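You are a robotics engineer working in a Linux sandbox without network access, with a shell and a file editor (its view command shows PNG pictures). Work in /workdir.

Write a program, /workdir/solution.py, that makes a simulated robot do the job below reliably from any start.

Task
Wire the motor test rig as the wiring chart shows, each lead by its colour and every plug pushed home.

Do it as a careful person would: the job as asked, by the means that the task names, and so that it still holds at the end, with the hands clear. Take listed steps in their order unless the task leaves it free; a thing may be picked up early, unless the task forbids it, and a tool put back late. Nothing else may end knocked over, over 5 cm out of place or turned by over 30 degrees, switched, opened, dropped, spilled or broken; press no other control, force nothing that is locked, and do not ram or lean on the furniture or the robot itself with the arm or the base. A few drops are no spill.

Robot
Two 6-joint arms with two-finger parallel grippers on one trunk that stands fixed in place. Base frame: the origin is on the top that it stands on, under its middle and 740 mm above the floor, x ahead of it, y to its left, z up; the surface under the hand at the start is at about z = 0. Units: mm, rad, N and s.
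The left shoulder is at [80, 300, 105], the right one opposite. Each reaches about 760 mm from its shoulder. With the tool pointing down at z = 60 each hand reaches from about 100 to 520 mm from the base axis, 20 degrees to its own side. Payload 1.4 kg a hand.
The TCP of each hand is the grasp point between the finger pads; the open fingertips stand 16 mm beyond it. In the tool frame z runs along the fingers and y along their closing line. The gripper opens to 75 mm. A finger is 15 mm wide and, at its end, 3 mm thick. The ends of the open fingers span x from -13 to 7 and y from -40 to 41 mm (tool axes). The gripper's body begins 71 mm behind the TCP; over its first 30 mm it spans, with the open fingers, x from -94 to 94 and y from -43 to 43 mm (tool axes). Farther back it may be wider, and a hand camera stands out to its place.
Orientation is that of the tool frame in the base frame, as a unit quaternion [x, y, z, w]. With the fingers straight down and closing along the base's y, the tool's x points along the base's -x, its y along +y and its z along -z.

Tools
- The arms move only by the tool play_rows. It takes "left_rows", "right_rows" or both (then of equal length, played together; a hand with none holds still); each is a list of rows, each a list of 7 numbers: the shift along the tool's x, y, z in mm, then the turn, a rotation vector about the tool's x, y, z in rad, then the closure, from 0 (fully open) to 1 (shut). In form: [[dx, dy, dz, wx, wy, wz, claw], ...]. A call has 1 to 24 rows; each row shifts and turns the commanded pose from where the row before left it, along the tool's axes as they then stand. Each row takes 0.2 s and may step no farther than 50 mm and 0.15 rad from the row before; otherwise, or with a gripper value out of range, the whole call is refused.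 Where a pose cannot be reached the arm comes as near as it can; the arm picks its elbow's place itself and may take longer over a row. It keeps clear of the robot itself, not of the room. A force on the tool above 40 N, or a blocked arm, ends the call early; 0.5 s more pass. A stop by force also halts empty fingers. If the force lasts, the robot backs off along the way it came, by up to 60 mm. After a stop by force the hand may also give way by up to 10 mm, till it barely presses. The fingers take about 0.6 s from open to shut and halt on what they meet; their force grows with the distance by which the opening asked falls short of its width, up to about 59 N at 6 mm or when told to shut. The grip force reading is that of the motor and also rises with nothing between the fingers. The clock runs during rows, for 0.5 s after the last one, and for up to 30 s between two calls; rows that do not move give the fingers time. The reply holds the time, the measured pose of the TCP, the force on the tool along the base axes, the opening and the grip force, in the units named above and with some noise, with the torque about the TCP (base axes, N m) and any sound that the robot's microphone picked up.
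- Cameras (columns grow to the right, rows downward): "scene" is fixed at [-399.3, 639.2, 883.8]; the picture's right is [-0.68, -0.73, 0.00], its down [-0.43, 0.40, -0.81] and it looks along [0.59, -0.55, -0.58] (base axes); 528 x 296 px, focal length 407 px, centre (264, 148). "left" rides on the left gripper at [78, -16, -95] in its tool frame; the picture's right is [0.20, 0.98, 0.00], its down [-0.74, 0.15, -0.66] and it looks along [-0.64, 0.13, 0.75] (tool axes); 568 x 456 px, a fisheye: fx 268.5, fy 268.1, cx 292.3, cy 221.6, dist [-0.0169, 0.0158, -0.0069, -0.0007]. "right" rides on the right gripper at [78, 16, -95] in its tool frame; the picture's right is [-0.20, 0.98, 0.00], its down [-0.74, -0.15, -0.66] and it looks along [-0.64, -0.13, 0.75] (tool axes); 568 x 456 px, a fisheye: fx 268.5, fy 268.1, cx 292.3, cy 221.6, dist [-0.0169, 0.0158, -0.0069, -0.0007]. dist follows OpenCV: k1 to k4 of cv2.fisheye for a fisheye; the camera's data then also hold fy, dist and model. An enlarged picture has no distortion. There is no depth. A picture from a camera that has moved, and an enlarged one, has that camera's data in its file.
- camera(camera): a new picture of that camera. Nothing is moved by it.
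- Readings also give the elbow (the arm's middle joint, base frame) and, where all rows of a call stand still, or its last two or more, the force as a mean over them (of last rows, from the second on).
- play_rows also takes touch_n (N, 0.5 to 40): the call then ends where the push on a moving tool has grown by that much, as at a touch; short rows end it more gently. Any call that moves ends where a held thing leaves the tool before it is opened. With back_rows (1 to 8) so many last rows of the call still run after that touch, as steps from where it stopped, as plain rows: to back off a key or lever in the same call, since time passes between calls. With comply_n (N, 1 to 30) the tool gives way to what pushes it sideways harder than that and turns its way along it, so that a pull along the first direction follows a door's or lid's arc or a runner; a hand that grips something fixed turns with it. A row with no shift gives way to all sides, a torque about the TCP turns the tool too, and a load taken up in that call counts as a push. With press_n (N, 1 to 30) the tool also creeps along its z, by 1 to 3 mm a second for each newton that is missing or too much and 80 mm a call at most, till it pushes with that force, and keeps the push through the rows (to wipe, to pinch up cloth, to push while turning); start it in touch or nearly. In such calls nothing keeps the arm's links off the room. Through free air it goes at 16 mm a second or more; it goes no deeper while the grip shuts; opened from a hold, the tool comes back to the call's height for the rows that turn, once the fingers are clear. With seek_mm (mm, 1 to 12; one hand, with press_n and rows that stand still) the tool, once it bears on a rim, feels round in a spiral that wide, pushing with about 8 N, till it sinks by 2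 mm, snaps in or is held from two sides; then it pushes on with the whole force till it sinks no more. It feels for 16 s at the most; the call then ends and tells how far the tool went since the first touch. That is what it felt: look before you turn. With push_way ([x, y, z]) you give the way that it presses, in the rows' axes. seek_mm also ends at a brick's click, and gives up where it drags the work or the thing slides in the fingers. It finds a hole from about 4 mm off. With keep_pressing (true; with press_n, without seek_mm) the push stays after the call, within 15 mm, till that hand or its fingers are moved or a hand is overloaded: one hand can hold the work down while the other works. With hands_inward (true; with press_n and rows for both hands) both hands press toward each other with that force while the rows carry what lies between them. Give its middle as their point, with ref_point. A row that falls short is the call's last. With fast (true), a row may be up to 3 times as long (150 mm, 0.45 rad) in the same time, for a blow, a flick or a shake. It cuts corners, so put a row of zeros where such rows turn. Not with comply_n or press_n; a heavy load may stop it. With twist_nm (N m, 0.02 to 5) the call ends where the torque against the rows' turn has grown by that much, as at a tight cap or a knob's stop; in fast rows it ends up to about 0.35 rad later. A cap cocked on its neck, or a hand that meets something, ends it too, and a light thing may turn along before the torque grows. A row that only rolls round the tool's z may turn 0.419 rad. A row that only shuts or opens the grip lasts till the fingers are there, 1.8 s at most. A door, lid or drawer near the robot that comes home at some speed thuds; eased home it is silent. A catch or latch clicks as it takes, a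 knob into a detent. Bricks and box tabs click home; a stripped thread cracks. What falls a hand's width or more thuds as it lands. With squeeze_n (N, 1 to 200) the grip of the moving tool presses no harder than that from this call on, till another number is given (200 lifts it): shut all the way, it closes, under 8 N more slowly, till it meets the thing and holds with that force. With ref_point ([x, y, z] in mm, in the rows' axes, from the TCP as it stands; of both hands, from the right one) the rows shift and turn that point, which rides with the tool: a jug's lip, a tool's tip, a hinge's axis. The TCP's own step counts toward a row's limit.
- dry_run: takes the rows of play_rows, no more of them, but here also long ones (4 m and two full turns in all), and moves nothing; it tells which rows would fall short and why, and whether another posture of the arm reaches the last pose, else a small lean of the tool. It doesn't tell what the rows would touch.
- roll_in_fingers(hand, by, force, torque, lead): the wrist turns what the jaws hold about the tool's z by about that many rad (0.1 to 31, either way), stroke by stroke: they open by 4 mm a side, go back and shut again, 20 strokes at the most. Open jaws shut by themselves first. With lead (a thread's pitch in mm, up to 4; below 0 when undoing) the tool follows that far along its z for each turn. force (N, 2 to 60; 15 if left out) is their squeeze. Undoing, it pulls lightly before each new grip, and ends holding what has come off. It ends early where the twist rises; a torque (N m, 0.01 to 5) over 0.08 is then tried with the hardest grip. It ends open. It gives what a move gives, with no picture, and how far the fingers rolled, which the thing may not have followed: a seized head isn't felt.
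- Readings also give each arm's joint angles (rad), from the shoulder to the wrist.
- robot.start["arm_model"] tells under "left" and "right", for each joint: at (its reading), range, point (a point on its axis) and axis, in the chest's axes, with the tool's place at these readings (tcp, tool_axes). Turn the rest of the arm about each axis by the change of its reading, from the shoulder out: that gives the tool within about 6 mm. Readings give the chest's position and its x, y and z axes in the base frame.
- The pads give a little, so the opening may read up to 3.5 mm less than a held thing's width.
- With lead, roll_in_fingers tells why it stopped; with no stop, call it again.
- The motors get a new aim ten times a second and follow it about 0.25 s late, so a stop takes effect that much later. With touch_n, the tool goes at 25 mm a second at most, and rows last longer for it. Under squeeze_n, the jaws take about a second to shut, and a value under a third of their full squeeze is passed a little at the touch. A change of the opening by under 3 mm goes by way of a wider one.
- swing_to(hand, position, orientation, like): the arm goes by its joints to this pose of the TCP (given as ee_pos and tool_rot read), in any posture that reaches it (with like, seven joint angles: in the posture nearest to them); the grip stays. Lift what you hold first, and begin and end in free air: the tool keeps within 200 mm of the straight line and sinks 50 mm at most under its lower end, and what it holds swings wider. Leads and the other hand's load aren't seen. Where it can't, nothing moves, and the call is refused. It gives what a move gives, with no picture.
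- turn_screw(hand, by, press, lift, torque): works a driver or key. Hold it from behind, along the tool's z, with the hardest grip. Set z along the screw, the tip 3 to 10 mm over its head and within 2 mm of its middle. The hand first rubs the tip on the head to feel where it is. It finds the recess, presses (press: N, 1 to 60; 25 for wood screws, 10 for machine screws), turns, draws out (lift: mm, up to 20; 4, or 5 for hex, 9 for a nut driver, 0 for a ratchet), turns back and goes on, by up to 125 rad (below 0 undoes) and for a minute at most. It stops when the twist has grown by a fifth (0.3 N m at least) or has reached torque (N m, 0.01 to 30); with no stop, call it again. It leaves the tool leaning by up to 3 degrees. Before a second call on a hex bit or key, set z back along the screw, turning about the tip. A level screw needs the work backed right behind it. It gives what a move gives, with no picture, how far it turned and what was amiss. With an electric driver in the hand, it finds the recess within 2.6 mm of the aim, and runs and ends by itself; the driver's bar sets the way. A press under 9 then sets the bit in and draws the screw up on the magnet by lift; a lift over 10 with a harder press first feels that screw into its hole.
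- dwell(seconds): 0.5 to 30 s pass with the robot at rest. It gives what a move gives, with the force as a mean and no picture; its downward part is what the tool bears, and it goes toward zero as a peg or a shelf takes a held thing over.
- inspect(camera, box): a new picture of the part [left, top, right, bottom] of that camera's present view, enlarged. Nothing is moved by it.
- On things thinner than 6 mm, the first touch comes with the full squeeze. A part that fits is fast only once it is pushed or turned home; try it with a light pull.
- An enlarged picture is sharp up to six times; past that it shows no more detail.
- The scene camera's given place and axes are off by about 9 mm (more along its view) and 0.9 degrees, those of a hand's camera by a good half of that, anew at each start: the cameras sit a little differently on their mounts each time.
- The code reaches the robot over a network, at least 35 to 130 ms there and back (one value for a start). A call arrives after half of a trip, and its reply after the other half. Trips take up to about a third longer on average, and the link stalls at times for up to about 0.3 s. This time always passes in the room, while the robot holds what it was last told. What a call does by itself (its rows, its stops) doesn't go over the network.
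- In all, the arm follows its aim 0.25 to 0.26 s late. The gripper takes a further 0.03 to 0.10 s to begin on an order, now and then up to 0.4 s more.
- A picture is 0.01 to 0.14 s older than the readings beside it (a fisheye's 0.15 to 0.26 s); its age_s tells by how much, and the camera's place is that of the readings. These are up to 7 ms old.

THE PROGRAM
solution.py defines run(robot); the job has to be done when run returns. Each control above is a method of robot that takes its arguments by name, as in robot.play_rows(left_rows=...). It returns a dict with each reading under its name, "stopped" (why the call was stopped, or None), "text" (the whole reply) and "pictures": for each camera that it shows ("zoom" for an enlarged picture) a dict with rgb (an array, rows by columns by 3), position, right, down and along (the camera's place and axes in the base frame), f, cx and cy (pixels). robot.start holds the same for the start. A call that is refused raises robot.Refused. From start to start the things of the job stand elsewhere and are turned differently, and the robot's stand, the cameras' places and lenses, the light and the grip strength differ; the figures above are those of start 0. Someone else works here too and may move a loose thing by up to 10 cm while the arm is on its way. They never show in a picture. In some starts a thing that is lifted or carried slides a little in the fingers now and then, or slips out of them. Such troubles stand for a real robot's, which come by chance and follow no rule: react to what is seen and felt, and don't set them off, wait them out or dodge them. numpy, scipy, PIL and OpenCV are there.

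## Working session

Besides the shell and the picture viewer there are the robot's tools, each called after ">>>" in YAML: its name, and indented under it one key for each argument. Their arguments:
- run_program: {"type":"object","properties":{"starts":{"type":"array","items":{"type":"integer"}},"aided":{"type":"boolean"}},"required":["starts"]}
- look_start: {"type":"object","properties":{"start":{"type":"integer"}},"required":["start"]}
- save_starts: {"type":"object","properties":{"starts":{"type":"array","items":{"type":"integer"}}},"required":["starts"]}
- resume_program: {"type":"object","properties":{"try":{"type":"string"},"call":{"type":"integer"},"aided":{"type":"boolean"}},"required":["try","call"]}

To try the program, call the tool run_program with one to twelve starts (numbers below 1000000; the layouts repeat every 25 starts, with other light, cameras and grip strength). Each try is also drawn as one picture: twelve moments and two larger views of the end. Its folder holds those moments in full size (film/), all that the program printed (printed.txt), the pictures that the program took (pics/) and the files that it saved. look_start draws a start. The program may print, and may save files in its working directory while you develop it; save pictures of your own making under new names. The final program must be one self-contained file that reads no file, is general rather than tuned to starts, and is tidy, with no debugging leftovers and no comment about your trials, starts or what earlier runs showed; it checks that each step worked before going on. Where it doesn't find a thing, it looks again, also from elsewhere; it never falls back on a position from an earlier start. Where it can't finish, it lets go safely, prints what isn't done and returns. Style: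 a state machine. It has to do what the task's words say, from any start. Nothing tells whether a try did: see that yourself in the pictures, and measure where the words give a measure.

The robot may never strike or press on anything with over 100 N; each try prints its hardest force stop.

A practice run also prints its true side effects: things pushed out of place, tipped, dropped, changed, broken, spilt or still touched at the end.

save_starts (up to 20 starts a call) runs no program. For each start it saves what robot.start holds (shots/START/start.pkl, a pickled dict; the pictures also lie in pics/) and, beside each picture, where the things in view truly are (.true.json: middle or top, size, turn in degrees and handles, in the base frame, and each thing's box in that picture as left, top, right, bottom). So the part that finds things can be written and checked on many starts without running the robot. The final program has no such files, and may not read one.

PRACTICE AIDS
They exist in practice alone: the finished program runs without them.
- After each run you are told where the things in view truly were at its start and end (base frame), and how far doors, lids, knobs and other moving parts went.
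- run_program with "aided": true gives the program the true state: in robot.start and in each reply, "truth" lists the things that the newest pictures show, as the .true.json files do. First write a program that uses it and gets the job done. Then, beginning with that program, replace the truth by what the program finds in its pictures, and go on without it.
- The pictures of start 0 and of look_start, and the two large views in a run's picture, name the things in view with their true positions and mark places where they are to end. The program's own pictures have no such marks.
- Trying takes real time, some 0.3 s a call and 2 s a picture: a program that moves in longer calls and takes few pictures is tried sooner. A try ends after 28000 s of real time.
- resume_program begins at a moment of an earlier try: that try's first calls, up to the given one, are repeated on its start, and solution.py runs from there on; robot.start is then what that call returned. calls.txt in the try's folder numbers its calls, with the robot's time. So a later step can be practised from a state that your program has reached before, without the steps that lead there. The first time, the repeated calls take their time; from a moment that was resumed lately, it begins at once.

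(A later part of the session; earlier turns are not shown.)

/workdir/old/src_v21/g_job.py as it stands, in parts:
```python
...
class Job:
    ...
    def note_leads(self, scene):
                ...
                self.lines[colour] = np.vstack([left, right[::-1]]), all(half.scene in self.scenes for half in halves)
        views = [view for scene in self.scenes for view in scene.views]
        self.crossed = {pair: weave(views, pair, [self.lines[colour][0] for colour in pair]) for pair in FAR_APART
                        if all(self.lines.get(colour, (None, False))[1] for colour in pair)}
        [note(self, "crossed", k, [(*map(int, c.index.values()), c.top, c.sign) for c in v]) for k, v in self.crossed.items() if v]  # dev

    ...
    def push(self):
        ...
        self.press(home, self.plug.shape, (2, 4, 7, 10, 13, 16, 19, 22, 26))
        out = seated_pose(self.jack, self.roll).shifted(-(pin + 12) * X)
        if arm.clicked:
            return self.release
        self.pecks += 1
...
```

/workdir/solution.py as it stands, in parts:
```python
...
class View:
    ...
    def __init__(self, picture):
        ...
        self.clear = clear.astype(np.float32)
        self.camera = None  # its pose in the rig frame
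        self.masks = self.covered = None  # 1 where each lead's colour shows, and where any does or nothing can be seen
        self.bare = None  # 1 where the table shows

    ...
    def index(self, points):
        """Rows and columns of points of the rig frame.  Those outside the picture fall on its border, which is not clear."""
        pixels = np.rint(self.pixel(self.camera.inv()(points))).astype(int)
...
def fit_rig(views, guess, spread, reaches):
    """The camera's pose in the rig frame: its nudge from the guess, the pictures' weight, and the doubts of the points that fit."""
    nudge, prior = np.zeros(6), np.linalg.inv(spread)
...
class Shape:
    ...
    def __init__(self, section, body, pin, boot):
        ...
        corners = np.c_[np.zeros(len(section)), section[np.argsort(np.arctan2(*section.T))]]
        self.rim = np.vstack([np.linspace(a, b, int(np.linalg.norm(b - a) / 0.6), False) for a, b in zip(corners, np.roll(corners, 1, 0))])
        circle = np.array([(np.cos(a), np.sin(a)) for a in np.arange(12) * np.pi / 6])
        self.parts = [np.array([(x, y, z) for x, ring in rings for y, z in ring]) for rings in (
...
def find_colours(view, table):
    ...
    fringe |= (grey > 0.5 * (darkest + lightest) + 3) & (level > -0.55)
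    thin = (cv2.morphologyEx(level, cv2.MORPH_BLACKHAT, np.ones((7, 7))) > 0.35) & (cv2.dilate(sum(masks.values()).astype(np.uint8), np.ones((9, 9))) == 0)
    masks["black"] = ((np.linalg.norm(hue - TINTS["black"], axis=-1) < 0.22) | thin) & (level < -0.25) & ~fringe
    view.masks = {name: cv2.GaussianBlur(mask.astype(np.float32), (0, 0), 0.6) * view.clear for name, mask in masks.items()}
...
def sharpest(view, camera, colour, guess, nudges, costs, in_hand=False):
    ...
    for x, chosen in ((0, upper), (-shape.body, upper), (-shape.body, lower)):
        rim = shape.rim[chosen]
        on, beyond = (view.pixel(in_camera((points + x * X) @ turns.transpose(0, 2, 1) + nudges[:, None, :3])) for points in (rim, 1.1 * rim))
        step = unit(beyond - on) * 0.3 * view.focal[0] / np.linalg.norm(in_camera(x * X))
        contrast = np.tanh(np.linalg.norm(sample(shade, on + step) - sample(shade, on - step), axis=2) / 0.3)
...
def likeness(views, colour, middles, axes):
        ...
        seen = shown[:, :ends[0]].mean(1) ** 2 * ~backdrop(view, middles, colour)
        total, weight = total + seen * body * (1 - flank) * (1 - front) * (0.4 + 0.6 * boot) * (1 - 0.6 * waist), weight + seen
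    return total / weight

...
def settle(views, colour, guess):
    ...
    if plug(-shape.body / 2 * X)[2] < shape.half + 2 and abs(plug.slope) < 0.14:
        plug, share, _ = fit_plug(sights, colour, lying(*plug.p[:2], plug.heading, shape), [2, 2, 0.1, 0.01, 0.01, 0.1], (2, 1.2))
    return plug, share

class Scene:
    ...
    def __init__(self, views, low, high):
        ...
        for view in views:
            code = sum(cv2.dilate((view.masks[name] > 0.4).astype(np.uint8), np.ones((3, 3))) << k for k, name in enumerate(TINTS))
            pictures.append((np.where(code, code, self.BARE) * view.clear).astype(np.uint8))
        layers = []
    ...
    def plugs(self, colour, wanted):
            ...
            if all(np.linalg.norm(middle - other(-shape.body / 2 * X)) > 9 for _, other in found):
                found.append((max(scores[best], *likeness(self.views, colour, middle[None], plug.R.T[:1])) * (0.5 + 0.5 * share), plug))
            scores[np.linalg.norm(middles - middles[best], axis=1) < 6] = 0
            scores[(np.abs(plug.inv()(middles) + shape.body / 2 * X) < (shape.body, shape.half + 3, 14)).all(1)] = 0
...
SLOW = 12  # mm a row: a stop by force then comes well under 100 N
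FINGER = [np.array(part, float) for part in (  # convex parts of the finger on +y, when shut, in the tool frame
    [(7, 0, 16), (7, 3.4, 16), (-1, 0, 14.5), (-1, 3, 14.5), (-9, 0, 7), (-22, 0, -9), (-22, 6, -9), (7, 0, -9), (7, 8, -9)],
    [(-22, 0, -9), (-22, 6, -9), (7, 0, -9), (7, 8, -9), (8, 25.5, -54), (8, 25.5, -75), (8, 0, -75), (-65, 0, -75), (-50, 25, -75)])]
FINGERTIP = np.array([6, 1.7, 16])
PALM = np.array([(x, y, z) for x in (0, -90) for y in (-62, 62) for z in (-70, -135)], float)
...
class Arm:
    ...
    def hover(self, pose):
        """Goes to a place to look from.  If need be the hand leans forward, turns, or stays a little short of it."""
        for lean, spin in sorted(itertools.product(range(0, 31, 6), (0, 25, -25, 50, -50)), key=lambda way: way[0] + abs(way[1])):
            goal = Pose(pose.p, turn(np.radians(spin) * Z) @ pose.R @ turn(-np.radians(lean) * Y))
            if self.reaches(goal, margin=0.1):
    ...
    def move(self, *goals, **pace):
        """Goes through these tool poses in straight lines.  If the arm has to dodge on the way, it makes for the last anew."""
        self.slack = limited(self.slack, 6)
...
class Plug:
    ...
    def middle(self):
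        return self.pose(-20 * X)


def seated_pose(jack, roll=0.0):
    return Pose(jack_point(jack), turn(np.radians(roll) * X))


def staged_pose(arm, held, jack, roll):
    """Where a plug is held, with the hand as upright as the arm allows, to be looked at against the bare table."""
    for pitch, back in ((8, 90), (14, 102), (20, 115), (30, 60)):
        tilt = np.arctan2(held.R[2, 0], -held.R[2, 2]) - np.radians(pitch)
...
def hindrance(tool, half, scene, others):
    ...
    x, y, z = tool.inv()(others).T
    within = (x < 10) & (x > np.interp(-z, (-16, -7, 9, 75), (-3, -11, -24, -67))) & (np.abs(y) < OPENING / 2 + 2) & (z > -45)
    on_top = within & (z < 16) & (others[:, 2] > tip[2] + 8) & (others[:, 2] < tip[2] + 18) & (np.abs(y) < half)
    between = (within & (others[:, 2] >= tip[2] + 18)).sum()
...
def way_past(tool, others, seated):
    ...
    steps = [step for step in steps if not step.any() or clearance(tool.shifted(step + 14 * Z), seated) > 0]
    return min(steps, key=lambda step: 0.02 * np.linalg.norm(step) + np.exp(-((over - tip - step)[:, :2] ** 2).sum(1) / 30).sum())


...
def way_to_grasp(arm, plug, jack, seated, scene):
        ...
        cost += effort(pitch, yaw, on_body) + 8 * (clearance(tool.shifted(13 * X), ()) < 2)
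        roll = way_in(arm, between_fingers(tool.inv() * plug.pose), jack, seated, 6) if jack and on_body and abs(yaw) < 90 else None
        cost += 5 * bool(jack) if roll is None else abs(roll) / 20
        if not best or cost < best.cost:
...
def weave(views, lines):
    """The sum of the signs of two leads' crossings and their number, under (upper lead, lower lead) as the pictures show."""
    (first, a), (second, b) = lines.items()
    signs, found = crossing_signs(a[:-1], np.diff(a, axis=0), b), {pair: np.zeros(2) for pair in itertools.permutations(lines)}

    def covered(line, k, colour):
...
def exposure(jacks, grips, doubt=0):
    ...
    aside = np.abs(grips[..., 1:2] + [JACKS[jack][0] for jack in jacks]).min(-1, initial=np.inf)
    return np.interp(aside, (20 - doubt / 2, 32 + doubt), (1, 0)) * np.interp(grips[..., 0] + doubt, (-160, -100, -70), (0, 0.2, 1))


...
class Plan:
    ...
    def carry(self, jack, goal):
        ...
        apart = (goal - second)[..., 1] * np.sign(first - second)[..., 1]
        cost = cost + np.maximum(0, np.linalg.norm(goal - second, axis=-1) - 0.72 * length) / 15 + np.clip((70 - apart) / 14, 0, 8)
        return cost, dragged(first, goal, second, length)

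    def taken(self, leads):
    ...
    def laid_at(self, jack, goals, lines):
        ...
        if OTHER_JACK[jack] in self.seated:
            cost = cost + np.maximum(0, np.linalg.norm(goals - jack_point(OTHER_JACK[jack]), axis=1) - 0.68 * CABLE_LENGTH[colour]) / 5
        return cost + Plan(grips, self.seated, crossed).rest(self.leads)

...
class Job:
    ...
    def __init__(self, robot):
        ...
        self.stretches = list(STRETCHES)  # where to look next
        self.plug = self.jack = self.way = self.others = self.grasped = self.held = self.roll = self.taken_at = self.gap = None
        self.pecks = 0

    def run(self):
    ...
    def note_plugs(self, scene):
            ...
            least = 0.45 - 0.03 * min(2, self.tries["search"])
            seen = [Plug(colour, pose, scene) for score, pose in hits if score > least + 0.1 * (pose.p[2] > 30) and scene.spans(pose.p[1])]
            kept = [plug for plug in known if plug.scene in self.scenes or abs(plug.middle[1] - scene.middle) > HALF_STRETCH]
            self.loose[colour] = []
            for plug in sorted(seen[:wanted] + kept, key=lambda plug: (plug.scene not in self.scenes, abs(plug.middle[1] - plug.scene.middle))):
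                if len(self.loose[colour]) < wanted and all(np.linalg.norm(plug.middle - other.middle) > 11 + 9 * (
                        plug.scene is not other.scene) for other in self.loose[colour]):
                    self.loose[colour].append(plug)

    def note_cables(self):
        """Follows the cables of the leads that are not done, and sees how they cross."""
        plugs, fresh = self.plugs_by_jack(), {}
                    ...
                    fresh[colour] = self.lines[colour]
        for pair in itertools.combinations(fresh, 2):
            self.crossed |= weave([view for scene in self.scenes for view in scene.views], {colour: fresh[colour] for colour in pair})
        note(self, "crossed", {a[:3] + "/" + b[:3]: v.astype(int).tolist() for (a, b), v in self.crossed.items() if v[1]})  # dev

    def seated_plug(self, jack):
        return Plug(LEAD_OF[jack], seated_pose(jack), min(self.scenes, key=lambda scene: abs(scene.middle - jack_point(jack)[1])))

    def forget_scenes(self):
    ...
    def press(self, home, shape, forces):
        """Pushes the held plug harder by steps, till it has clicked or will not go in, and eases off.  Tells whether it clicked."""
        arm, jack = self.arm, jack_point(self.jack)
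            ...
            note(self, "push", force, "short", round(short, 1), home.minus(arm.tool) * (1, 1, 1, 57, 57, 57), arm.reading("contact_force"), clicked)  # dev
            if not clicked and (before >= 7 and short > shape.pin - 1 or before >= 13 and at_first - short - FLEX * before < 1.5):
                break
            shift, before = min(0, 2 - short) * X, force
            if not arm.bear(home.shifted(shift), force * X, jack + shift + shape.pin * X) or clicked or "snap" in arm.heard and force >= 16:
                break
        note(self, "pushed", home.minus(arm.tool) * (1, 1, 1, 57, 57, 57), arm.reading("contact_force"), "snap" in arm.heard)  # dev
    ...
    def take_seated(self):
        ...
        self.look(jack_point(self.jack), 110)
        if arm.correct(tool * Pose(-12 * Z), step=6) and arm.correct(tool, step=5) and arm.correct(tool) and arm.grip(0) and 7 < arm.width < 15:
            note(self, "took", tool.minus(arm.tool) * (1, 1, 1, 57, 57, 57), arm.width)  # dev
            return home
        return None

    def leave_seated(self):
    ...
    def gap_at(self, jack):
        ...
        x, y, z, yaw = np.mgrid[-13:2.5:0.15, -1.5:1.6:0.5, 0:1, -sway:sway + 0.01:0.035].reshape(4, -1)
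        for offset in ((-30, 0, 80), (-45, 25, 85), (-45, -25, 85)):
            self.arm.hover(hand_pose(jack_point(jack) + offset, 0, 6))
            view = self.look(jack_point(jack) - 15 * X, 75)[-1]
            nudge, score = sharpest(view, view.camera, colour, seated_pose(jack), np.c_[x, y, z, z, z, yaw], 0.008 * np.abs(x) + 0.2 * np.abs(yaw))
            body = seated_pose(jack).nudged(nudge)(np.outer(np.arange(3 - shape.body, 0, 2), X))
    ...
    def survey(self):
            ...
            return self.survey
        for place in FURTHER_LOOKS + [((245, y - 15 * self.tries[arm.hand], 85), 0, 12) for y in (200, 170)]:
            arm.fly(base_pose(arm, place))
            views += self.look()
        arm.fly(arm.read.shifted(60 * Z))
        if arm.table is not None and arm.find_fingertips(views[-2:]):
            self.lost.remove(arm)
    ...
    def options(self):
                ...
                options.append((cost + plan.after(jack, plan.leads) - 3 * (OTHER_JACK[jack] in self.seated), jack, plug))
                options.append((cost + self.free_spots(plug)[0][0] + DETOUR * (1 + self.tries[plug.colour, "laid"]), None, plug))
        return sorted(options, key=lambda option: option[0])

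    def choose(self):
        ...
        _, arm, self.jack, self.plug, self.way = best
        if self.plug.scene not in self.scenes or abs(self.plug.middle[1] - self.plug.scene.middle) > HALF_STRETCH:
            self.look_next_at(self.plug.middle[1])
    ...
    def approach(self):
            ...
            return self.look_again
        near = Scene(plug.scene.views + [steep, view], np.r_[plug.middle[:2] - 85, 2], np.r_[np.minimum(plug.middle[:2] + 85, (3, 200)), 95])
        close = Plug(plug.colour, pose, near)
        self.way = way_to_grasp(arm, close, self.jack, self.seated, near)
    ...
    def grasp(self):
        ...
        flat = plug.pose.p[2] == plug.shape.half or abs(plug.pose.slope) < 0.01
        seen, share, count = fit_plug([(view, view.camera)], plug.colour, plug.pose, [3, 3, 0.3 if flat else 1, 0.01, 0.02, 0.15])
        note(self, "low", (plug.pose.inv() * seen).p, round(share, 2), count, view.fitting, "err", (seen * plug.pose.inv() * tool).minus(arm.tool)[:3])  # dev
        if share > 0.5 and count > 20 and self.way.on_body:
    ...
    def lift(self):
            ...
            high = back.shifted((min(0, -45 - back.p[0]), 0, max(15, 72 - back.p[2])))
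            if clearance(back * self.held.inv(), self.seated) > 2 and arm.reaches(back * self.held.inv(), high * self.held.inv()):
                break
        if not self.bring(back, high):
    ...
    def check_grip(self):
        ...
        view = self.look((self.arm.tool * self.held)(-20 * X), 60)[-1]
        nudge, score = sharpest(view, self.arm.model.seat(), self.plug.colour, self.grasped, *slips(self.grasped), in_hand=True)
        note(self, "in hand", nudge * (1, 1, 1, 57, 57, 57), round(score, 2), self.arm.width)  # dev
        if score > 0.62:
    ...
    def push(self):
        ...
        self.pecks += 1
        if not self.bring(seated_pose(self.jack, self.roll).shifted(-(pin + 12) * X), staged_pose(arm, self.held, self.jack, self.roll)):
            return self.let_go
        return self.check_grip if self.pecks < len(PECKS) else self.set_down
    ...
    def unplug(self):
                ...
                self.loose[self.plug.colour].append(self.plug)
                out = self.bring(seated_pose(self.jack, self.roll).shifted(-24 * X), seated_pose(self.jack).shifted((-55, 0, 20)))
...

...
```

```bash
cd /workdir && python3 - <<'E'
exec(open('/workdir/tmp/lib.py').read())
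st,_=calls('020_start61'); ch=Chain(st['arm_model']['left'],np.array(st['chest position']))
for p in [(245,185,85),(222,155,85),(222,80,85),(215,155,85)]:
    q,m=ch.inverse(hand_pose(p,0,12),margin=0.1); print(p,q,m)
print(ch.limits.T)
E
python3 - <<'E'
exec(open('/workdir/tmp/ed.py').read())
edit('a_geom',
('''"""Rows and columns of points of the rig frame.  Those outside the picture fall on its border, which is not clear."""''',
 '''"""Rows and columns of points of the rig frame.  Those outside fall on the border, which is not clear."""'''),
('''        self.camera = None  # its pose in the rig frame
''','''        self.camera = None  # its pose in the rig frame
        self.fitting = 0  # how many points of the rig's edges bear that out
'''))
edit('b_rig',
('''    """The camera's pose in the rig frame: its nudge from the guess, the pictures' weight, and the doubts of the points that fit."""''',
 '''    """Fits the camera's pose in the rig frame.

    Gives its nudge from the guess, the weight of the pictures, and the doubts of the edge points that fit.
    """'''))
edit('c_plug',
('''        self.rim = np.vstack([np.linspace(a, b, int(np.linalg.norm(b - a) / 0.6), False) for a, b in zip(corners, np.roll(corners, 1, 0))])
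''','''        sides = zip(corners, np.roll(corners, 1, 0))
        self.rim = np.vstack([np.linspace(a, b, int(np.linalg.norm(b - a) / 0.6), False) for a, b in sides])
'''),
('''    thin = (cv2.morphologyEx(level, cv2.MORPH_BLACKHAT, np.ones((7, 7))) > 0.35) & (cv2.dilate(sum(masks.values()).astype(np.uint8), np.ones((9, 9))) == 0)
''','''    thin = cv2.morphologyEx(level, cv2.MORPH_BLACKHAT, np.ones((7, 7))) > 0.35
    thin &= cv2.dilate(sum(masks.values()).astype(np.uint8), np.ones((9, 9))) == 0
'''),
('''        rim = shape.rim[chosen]
        on, beyond = (view.pixel(in_camera((points + x * X) @ turns.transpose(0, 2, 1) + nudges[:, None, :3])) for points in (rim, 1.1 * rim))
''','''        rims = ((size * shape.rim[chosen] + x * X) @ turns.transpose(0, 2, 1) + nudges[:, None, :3] for size in (1, 1.1))
        on, beyond = (view.pixel(in_camera(rim)) for rim in rims)
'''),
('''        total, weight = total + seen * body * (1 - flank) * (1 - front) * (0.4 + 0.6 * boot) * (1 - 0.6 * waist), weight + seen
''','''        total = total + seen * body * (1 - flank) * (1 - front) * (0.4 + 0.6 * boot) * (1 - 0.6 * waist)
        weight = weight + seen
'''),
('''        plug, share, _ = fit_plug(sights, colour, lying(*plug.p[:2], plug.heading, shape), [2, 2, 0.1, 0.01, 0.01, 0.1], (2, 1.2))
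''','''        flat = lying(*plug.p[:2], plug.heading, shape)
        plug, share, _ = fit_plug(sights, colour, flat, [2, 2, 0.1, 0.01, 0.01, 0.1], (2, 1.2))
'''),
('''            code = sum(cv2.dilate((view.masks[name] > 0.4).astype(np.uint8), np.ones((3, 3))) << k for k, name in enumerate(TINTS))
''','''            masks = (cv2.dilate((view.masks[name] > 0.4).astype(np.uint8), np.ones((3, 3))) for name in TINTS)
            code = sum(mask << k for k, mask in enumerate(masks))
'''),
('''                found.append((max(scores[best], *likeness(self.views, colour, middle[None], plug.R.T[:1])) * (0.5 + 0.5 * share), plug))
''','''                score = max(scores[best], *likeness(self.views, colour, middle[None], plug.R.T[:1]))
                found.append((score * (0.5 + 0.5 * share), plug))
'''))
edit('e_arm',
('''FINGER = [np.array''','''FINGERTIP =''','''KNUCKLE = [(-22, 0, -9), (-22, 6, -9), (7, 0, -9), (7, 8, -9)]
FINGER = [np.array(KNUCKLE + ends, float) for ends in (  # convex parts of the finger on +y, shut, in the tool frame
    [(7, 0, 16), (7, 3.4, 16), (-1, 0, 14.5), (-1, 3, 14.5), (-9, 0, 7)],
    [(8, 25.5, -54), (8, 25.5, -75), (8, 0, -75), (-65, 0, -75), (-50, 25, -75)])]
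'''),
('''        for lean, spin in sorted(itertools.product(range(0, 31, 6), (0, 25, -25, 50, -50)), key=lambda way: way[0] + abs(way[1])):
''','''        ways = itertools.product(range(0, 31, 6), (0, 25, -25, 50, -50))
        for lean, spin in sorted(ways, key=lambda way: way[0] + abs(way[1])):
'''),
('''"""Goes through these tool poses in straight lines.  If the arm has to dodge on the way, it makes for the last anew."""''',
 '''"""Goes through these tool poses in straight lines.  If the arm has to dodge, it makes for the last anew."""'''))
edit('f_plan',
('''    within = (x < 10) & (x > np.interp(-z, (-16, -7, 9, 75), (-3, -11, -24, -67))) & (np.abs(y) < OPENING / 2 + 2) & (z > -45)
''','''    back = np.interp(-z, (-16, -7, 9, 75), (-3, -11, -24, -67))
    within = (x < 10) & (x > back) & (np.abs(y) < OPENING / 2 + 2) & (z > -45)
'''),
('''    return min(steps, key=lambda step: 0.02 * np.linalg.norm(step) + np.exp(-((over - tip - step)[:, :2] ** 2).sum(1) / 30).sum())
''','''    costs = [0.02 * np.linalg.norm(step) + np.exp(-((over - tip - step)[:, :2] ** 2).sum(1) / 30).sum() for step in steps]
    return steps[np.argmin(costs)]
'''),
('''        roll = way_in(arm, between_fingers(tool.inv() * plug.pose), jack, seated, 6) if jack and on_body and abs(yaw) < 90 else None
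''','''        held = between_fingers(tool.inv() * plug.pose)
        roll = way_in(arm, held, jack, seated, 6) if jack and on_body and abs(yaw) < 90 else None
'''),
('''"""The sum of the signs of two leads' crossings and their number, under (upper lead, lower lead) as the pictures show."""''',
 '''"""The sum of the signs of two leads' crossings, and their number, under the key (upper lead, lower lead)."""'''),
('''    signs, found = crossing_signs(a[:-1], np.diff(a, axis=0), b), {pair: np.zeros(2) for pair in itertools.permutations(lines)}
''','''    signs = crossing_signs(a[:-1], np.diff(a, axis=0), b)
    found = {pair: np.zeros(2) for pair in itertools.permutations(lines)}
'''),
('''    return np.interp(aside, (20 - doubt / 2, 32 + doubt), (1, 0)) * np.interp(grips[..., 0] + doubt, (-160, -100, -70), (0, 0.2, 1))
''','''    near = np.interp(grips[..., 0] + doubt, (-160, -100, -70), (0, 0.2, 1))
    return near * np.interp(aside, (20 - doubt / 2, 32 + doubt), (1, 0))
'''),
('''        cost = cost + np.maximum(0, np.linalg.norm(goal - second, axis=-1) - 0.72 * length) / 15 + np.clip((70 - apart) / 14, 0, 8)
        return cost, dragged(first, goal, second, length)
''','''        taut = np.maximum(0, np.linalg.norm(goal - second, axis=-1) - 0.72 * length)
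        return cost + taut / 15 + np.clip((70 - apart) / 14, 0, 8), dragged(first, goal, second, length)
'''),
('''            cost = cost + np.maximum(0, np.linalg.norm(goals - jack_point(OTHER_JACK[jack]), axis=1) - 0.68 * CABLE_LENGTH[colour]) / 5
''','''            span = np.linalg.norm(goals - jack_point(OTHER_JACK[jack]), axis=1)
            cost = cost + np.maximum(0, span - 0.68 * CABLE_LENGTH[colour]) / 5
'''))
edit('g_job',
('''        self.plug = self.jack = self.way = self.others = self.grasped = self.held = self.roll = self.taken_at = self.gap = None
        self.pecks = 0
''','''        self.plug = self.jack = self.way = None  # the plug at work, where it is to go, and the grasp
        self.others = self.taken_at = None  # points of the leads around it, and its pose as it was taken
        self.grasped = self.held = None  # its pose in the tool frame: as the fingers shut, and now
        self.roll, self.pecks = 0, 0  # its turn about the pin, and how often it has missed the hole
        self.gap = None  # how far a plug stands out of the jack
'''),
('''            seen = [Plug(colour, pose, scene) for score, pose in hits if''','''    def note_cables''',
'''            seen = [Plug(colour, pose, scene) for score, pose in hits
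                    if score > least + 0.1 * (pose.p[2] > 30) and scene.spans(pose.p[1])]
            kept = [plug for plug in known
                    if plug.scene in self.scenes or abs(plug.middle[1] - scene.middle) > HALF_STRETCH]
            found = self.loose[colour] = []
            for plug in sorted(seen[:wanted] + kept, key=lambda plug: (plug.scene not in self.scenes, plug.off_middle)):
                if len(found) < wanted and not any(plug.same_as(other) for other in found):
                    found.append(plug)

'''),
('''        for pair in itertools.combinations(fresh, 2):
            self.crossed |= weave([view for scene in self.scenes for view in scene.views], {colour: fresh[colour] for colour in pair})
''','''        views = [view for scene in self.scenes for view in scene.views]
        for pair in itertools.combinations(fresh, 2):
            self.crossed |= weave(views, {colour: fresh[colour] for colour in pair})
'''),
('''        return Plug(LEAD_OF[jack], seated_pose(jack), min(self.scenes, key=lambda scene: abs(scene.middle - jack_point(jack)[1])))
''','''        nearest = min(self.scenes, key=lambda scene: abs(scene.middle - jack_point(jack)[1]))
        return Plug(LEAD_OF[jack], seated_pose(jack), nearest)
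'''),
('''"""Pushes the held plug harder by steps, till it has clicked or will not go in, and eases off.  Tells whether it clicked."""''',
 '''"""Pushes the held plug harder by steps till it clicks or sticks, and eases off.  Tells whether it clicked."""'''),
('''            if not clicked and (before >= 7 and short > shape.pin - 1 or before >= 13 and at_first - short - FLEX * before < 1.5):
                break
''','''            on_rim = before >= 7 and short > shape.pin - 1
            stuck = before >= 13 and at_first - short - FLEX * before < 1.5
            if not clicked and (on_rim or stuck):
                break
'''),
('''            if not arm.bear(home.shifted(shift), force * X, jack + shift + shape.pin * X) or clicked or "snap" in arm.heard and force >= 16:
''','''            stopped = not arm.bear(home.shifted(shift), force * X, jack + shift + shape.pin * X)
            if stopped or clicked or "snap" in arm.heard and force >= 16:
'''),
('''        if arm.correct(tool * Pose(-12 * Z), step=6) and arm.correct(tool, step=5) and arm.correct(tool) and arm.grip(0) and 7 < arm.width < 15:
            note(self, "took", tool.minus(arm.tool) * (1, 1, 1, 57, 57, 57), arm.width)  # dev
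            return home
        return None
''','''        there = arm.correct(tool * Pose(-12 * Z), step=6) and arm.correct(tool, step=5) and arm.correct(tool)
        note(self, "took", tool.minus(arm.tool) * (1, 1, 1, 57, 57, 57), there)  # dev
        return home if there and arm.grip(0) and 7 < arm.width < 15 else None
'''),
('''        for offset in ((-30, 0, 80),''','''        nudges, costs = np.c_[x, y, z, z, z, yaw], 0.008 * np.abs(x) + 0.2 * np.abs(yaw)
        for offset in ((-30, 0, 80),'''),
('''seated_pose(jack), np.c_[x, y, z, z, z, yaw], 0.008 * np.abs(x) + 0.2 * np.abs(yaw))''','''seated_pose(jack), nudges, costs)'''),
('''        for place in FURTHER_LOOKS + [((245, y - 15 * self.tries[arm.hand], 85), 0, 12) for y in (200, 170)]:
''','''        over_table = [((x, y - 15 * self.tries[arm.hand], 85), 0, 12) for x, y in ((245, 200), (225, 165))]
        for place in FURTHER_LOOKS + over_table:
'''),
('arm.find_fingertips(views[-2:])','arm.find_fingertips(views[-3:])'),
('''                options.append((cost + self.free_spots(plug)[0][0] + DETOUR * (1 + self.tries[plug.colour, "laid"]), None, plug))
''','''                detour = DETOUR * (1 + self.tries[plug.colour, "laid"])
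                options.append((cost + self.free_spots(plug)[0][0] + detour, None, plug))
'''),
('''        if self.plug.scene not in self.scenes or abs(self.plug.middle[1] - self.plug.scene.middle) > HALF_STRETCH:''',
 '''        if self.plug.scene not in self.scenes or self.plug.off_middle > HALF_STRETCH:'''),
('''        near = Scene(plug.scene.views + [steep, view], np.r_[plug.middle[:2] - 85, 2], np.r_[np.minimum(plug.middle[:2] + 85, (3, 200)), 95])
''','''        x, y, _ = plug.middle
        near = Scene(plug.scene.views + [steep, view], (x - 85, y - 85, 2), (min(x + 85, 3), y + 85, 95))
'''),
('''        seen, share, count = fit_plug([(view, view.camera)], plug.colour, plug.pose, [3, 3, 0.3 if flat else 1, 0.01, 0.02, 0.15])
''','''        sigma = [3, 3, 0.3 if flat else 1, 0.01, 0.02, 0.15]
        seen, share, count = fit_plug([(view, view.camera)], plug.colour, plug.pose, sigma)
'''),
('''            if clearance(back * self.held.inv(), self.seated) > 2 and arm.reaches(back * self.held.inv(), high * self.held.inv()):
''','''            tools = back * self.held.inv(), high * self.held.inv()
            if clearance(tools[0], self.seated) > 2 and arm.reaches(*tools):
'''),
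('''        nudge, score = sharpest(view, self.arm.model.seat(), self.plug.colour, self.grasped, *slips(self.grasped), in_hand=True)
''','''        nudges, costs = slips(self.grasped)
        nudge, score = sharpest(view, self.arm.model.seat(), self.plug.colour, self.grasped, nudges, costs, in_hand=True)
'''),
('''        if not self.bring(seated_pose(self.jack, self.roll).shifted(-(pin + 12) * X), staged_pose(arm, self.held, self.jack, self.roll)):
''','''        out = seated_pose(self.jack, self.roll).shifted(-(pin + 12) * X)
        if not self.bring(out, staged_pose(arm, self.held, self.jack, self.roll)):
'''),
('''                out = self.bring(seated_pose(self.jack, self.roll).shifted(-24 * X), seated_pose(self.jack).shifted((-55, 0, 20)))
''','''                out = self.bring(seated_pose(self.jack, self.roll).shifted(-24 * X),
                                 seated_pose(self.jack).shifted((-55, 0, 20)))
'''),
('''        for cost, spot in self.free_spots(self.plug):''','''                    goal = tool * self.held
''','''        attitude = np.eye(3) if self.way.on_body else turn(-here.heading * Z) @ here.R
        for cost, spot in self.free_spots(self.plug):
            for share in (0, 0.4, 0.7, 1):
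                tool = Pose(spot.p, turn(share * here.heading * Z) @ attitude) * self.held.inv()
                if not self.way.on_body or tool(FINGERTIP)[2] < 1.5:
                    tool = tool.shifted((1.5 - tool(FINGERTIP)[2]) * Z)
                midway = arm.tool.nudged(tool.shifted(65 * Z).minus(arm.tool) / 2)
                clear = tool(CAMERA_HOUSING)[:, 2].min() > 5 and clearance(tool, self.seated) > 3
                if clear and arm.reaches(tool, tool.shifted(60 * Z), midway):
'''),
('''            here = self.arm.tool * self.held
            self.bring(Pose((*self.taken_at.p[:2], max(here.p[2], self.taken_at.p[2] + 2)), self.taken_at.R), self.taken_at.shifted(2 * Z))
''','''            height = (self.arm.tool * self.held).p[2] - self.taken_at.p[2]
            self.bring(self.taken_at.shifted(max(height, 2) * Z), self.taken_at.shifted(2 * Z))
'''),
('''        self.crossed = {pair: value for pair, value in self.crossed.items() if not self.plug or self.plug.colour not in pair}
''','''        if self.plug:
            self.crossed = {pair: value for pair, value in self.crossed.items() if self.plug.colour not in pair}
'''),
('''        for cost, spot in self.free_spots(self.plug):''','''        for _, spot in self.free_spots(self.plug):'''),
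('''note(self, "spot", round(cost, 1), goal.p''','''note(self, "spot", round(_, 1), goal.p'''))
edit('f_plan',('''        return self.pose(-20 * X)
''','''        return self.pose(-20 * X)

    @property
    def off_middle(self):
        """How far to the side of its scene it lies."""
        return abs(self.middle[1] - self.scene.middle)

    def same_as(self, other):
        return np.linalg.norm(self.middle - other.middle) <= (11 if self.scene is other.scene else 20)
'''))
E
./build.sh final; awk 'length>124' solution.py | wc -l; awk 'length>120' solution.py | wc -l; wc -l solution.py; cat tmp/pl.py | head -30; ls dev
```

```text
(245, 185, 85) [ 0.54 -0.22  2.17  1.02  1.68  0.53] 0.016059651976253836
(222, 155, 85) [ 0.71 -0.22  2.16  1.04  1.71  0.69] 0.00012019909204347369
(222, 80, 85) [ 0.91 -0.    1.97  1.05  1.74  0.9 ] 0.0005490506737748576
(215, 155, 85) [ 0.73 -0.24  2.18  1.05  1.71  0.71] 0.00024445938253400896
[[-2.58 -1.54  0.6  -1.54  0.03 -2.06]
 [ 3.02  2.06  3.05  1.54  3.11  2.06]]
0
14
1901 solution.py
exec(open('/workdir/tmp/lib.py').read())
exec(open('/workdir/src/f_plan.py').read()); exec(open('/workdir/src/g_job.py').read())
V=os.environ.get('V')
def note(job,*a):
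    if a[0] in('options','crossed') or V: print('  ',*a)
class Rb: pass
for arg in sys.argv[1:]:
    run,n=arg.split(':'); n=int(n); run=run if '_' in run else '015_start'+run
    st,C=calls(run); rb=Rb(); rb.start=st; J=Job(rb); L=looks(run)
    for arm in J.arms: arm.model.state=[l for l in L if l['hand']==arm.hand and l['n']<max(n,45)][-1]['state']; arm.steer=lambda *a,**k:True; arm.fly=arm.steer
    N=[l.split() for l in open(f'runs/{run}/notes.txt')]; N=[w for w in N if len(w)>4 and w[0].isdigit()]
    O=[w for w in N if w[3]=='over']
    if n==0: O=O[:3]
    else: O=[w for w in O if int(w[0])<=n][-1:]
    J.seated={' '.join(w[6:8]) for w in N if w[3:5]==['STATE','release'] and int(w[0])<n}
    J.arm=J.arms[O[-1][2]=='r']; print(arg); t=time.time()
    for o in O:
        yc=float(o[4]); vs=[view_of(l) for l in [l for l in L if l['n']<=int(o[0])][-3:]]
        sc=Scene(vs,(-345,yc-300,2),(3,yc+300,95)); J.scenes.append(sc); J.note_plugs(sc)
    J.note_cables(); t=time.time()
    print('  ',' '.join(f"{p.colour[:3]}({p.pose.p[0]:.0f},{p.pose.p[1]:.0f})" for p in J.plugs_by_jack().values()))
    s=J.choose().__name__; print('  =>',s,J.plug.colour,J.jack,J.plug.pose.p.round(),J.way and (round(J.way.cost,1),J.way.on_body,J.way.to_plug_in),J.free_spots(J.plug)[0][1].p[:2] if not J.jack else '',f'{time.time()-t:.1f}s')
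    plan=J.plan(); leads=plan.leads; seq=[]
    while leads:
        c,j=min((float(STUCK*exposure(plan.taken(leads),g)+plan.after(j,leads)),j) for j,g in plan.grips.items() if LEAD_OF[j] in leads); leads=leads-{LEAD_OF[j]}; seq.append(f"{j[0]+j[-2:]} {c-plan.rest(leads):.1f}")
    print('   order',seq)
att.py
ba.py
base.py
cam.py
e1.py
e2.py
e3.py
e4.py
e5.py
e6.py
e7.py
final_sheet.py
hook_unplug.py
kin.py
mont.py
msgs.py
pushes.py
reach.py
rec.py
replay.py
rigfit.py
sheet.py
stops.py
summ.sh
```

```bash
cd /workdir && cat > dev/lint.py <<'E'
import ast,builtins,symtable,sys,re
src=open('/workdir/solution.py').read(); ns={}; exec(compile(src,'s','exec'),ns)
def walk(t):
    for s in t.get_symbols():
        if s.is_global() and s.is_referenced() and s.get_name() not in ns and not hasattr(builtins,s.get_name()): print('undefined',t.get_name(),s.get_name())
        if t.get_type()=='function' and s.is_local() and not s.is_referenced() and not s.get_name().startswith(('_','.')) and s.get_name()!='self' and not any(s.get_name() in c.get_frees() for c in t.get_children() if c.get_type()=='function'): print('unused',t.get_name(),s.get_name())
    for c in t.get_children(): walk(c)
walk(symtable.symtable(src,'s','exec'))
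for n in ast.walk(ast.parse(src)):
    names=[n.name] if isinstance(n,(ast.FunctionDef,ast.ClassDef)) else [t.id for a in n.targets for t in ast.walk(a) if isinstance(t,ast.Name) and t.id.isupper()] if isinstance(n,ast.Assign) else []
    for name in names:
        if len(re.findall(r'\b'+name+r'\b',src))<2 and not name.startswith('__'): print('unreferenced',name)
E
python3 dev/lint.py; python3 tmp/pl.py 020_start66:268 020_start65:0 2>&1 | cut -c1-200; ./build.sh; cp -r src old/src_v26
```

```text
undefined top name
undefined top rgb
undefined top ends
undefined top x
undefined top y
undefined top z
undefined top colour
undefined top jacks
undefined top jack
undefined top other
undefined top first
undefined top last
undefined top top
undefined top part
undefined top pitch
undefined top yaw
unused misses into_camera
unused search_rig spots
unused find_colours share
unused fit_plug colour
unused misses d
unused taken points
unused hand_parts opening
unused look seat
unused look covers
unused way_past seated
unused way_past over
unused taken leads
unused rest leads
unused __init__ robot
unused note_plugs least
unused approach share
020_start66:268
   crossed {}
   bla(-60,-8) bla(-47,-67) ora(-91,-219) ora(-102,-278)
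   options [('c -', 'bla', [-47.0, -67.0], 3.4), ('s -', 'bla', [-60.0, -8.0], 6.3), ('tUT', 'ora', [-91.0, -219.0], 8.9), (None, 'bla', [-47.0, -67.0], 9.5), (None, 'ora', [-91.0, -219.0], 9.9)]
  => approach black controller - [-47. -67.   5.] (np.float64(0.0), np.True_, True)  0.1s
   order ['c - 1.1', 'tUT 1.8']
020_start65:0
   crossed {}
   red(-106,-113) red(-96,-172) bla(-74,-19) bla(-94,-77) ora(-47,-241) ora(-71,-296) yel(-94,-588) yel(-103,-647) blu(-29,-362) blu(-40,-421) gre(-132,-450) gre(-112,-507)
   options [('m 3', 'blu', [-40.0, -421.0], 12.8), ('c +', 'red', [-96.0, -172.0], 13.7), ('c -', 'bla', [-94.0, -77.0], 13.9), ('s +', 'red', [-106.0, -113.0], 14.0), ('m 2', 'gre', [-112.0, -507.0],
  => approach blue motor 3 [ -40. -421.    6.] (np.float64(0.0), np.True_, True)  0.8s
   order ['c - 0.9', 'c + 1.5', 'm 3 1.7', 'c A 2.4', 'm 2 0.5', 'tUT 5.2']
```

```bash
cd /workdir && python3 - <<'E'
exec(open('/workdir/tmp/ed.py').read())
edit('g_job',("pose, share = settle(plug.scene","pose, _ = settle(plug.scene"),("round(np.degrees(pose.slope)), round(share, 2)","round(np.degrees(pose.slope)), round(_, 2)"))
E
./build.sh; df -h /workdir | tail -1
```

```text
/dev/vda        252G   12G   71G  14% /
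```

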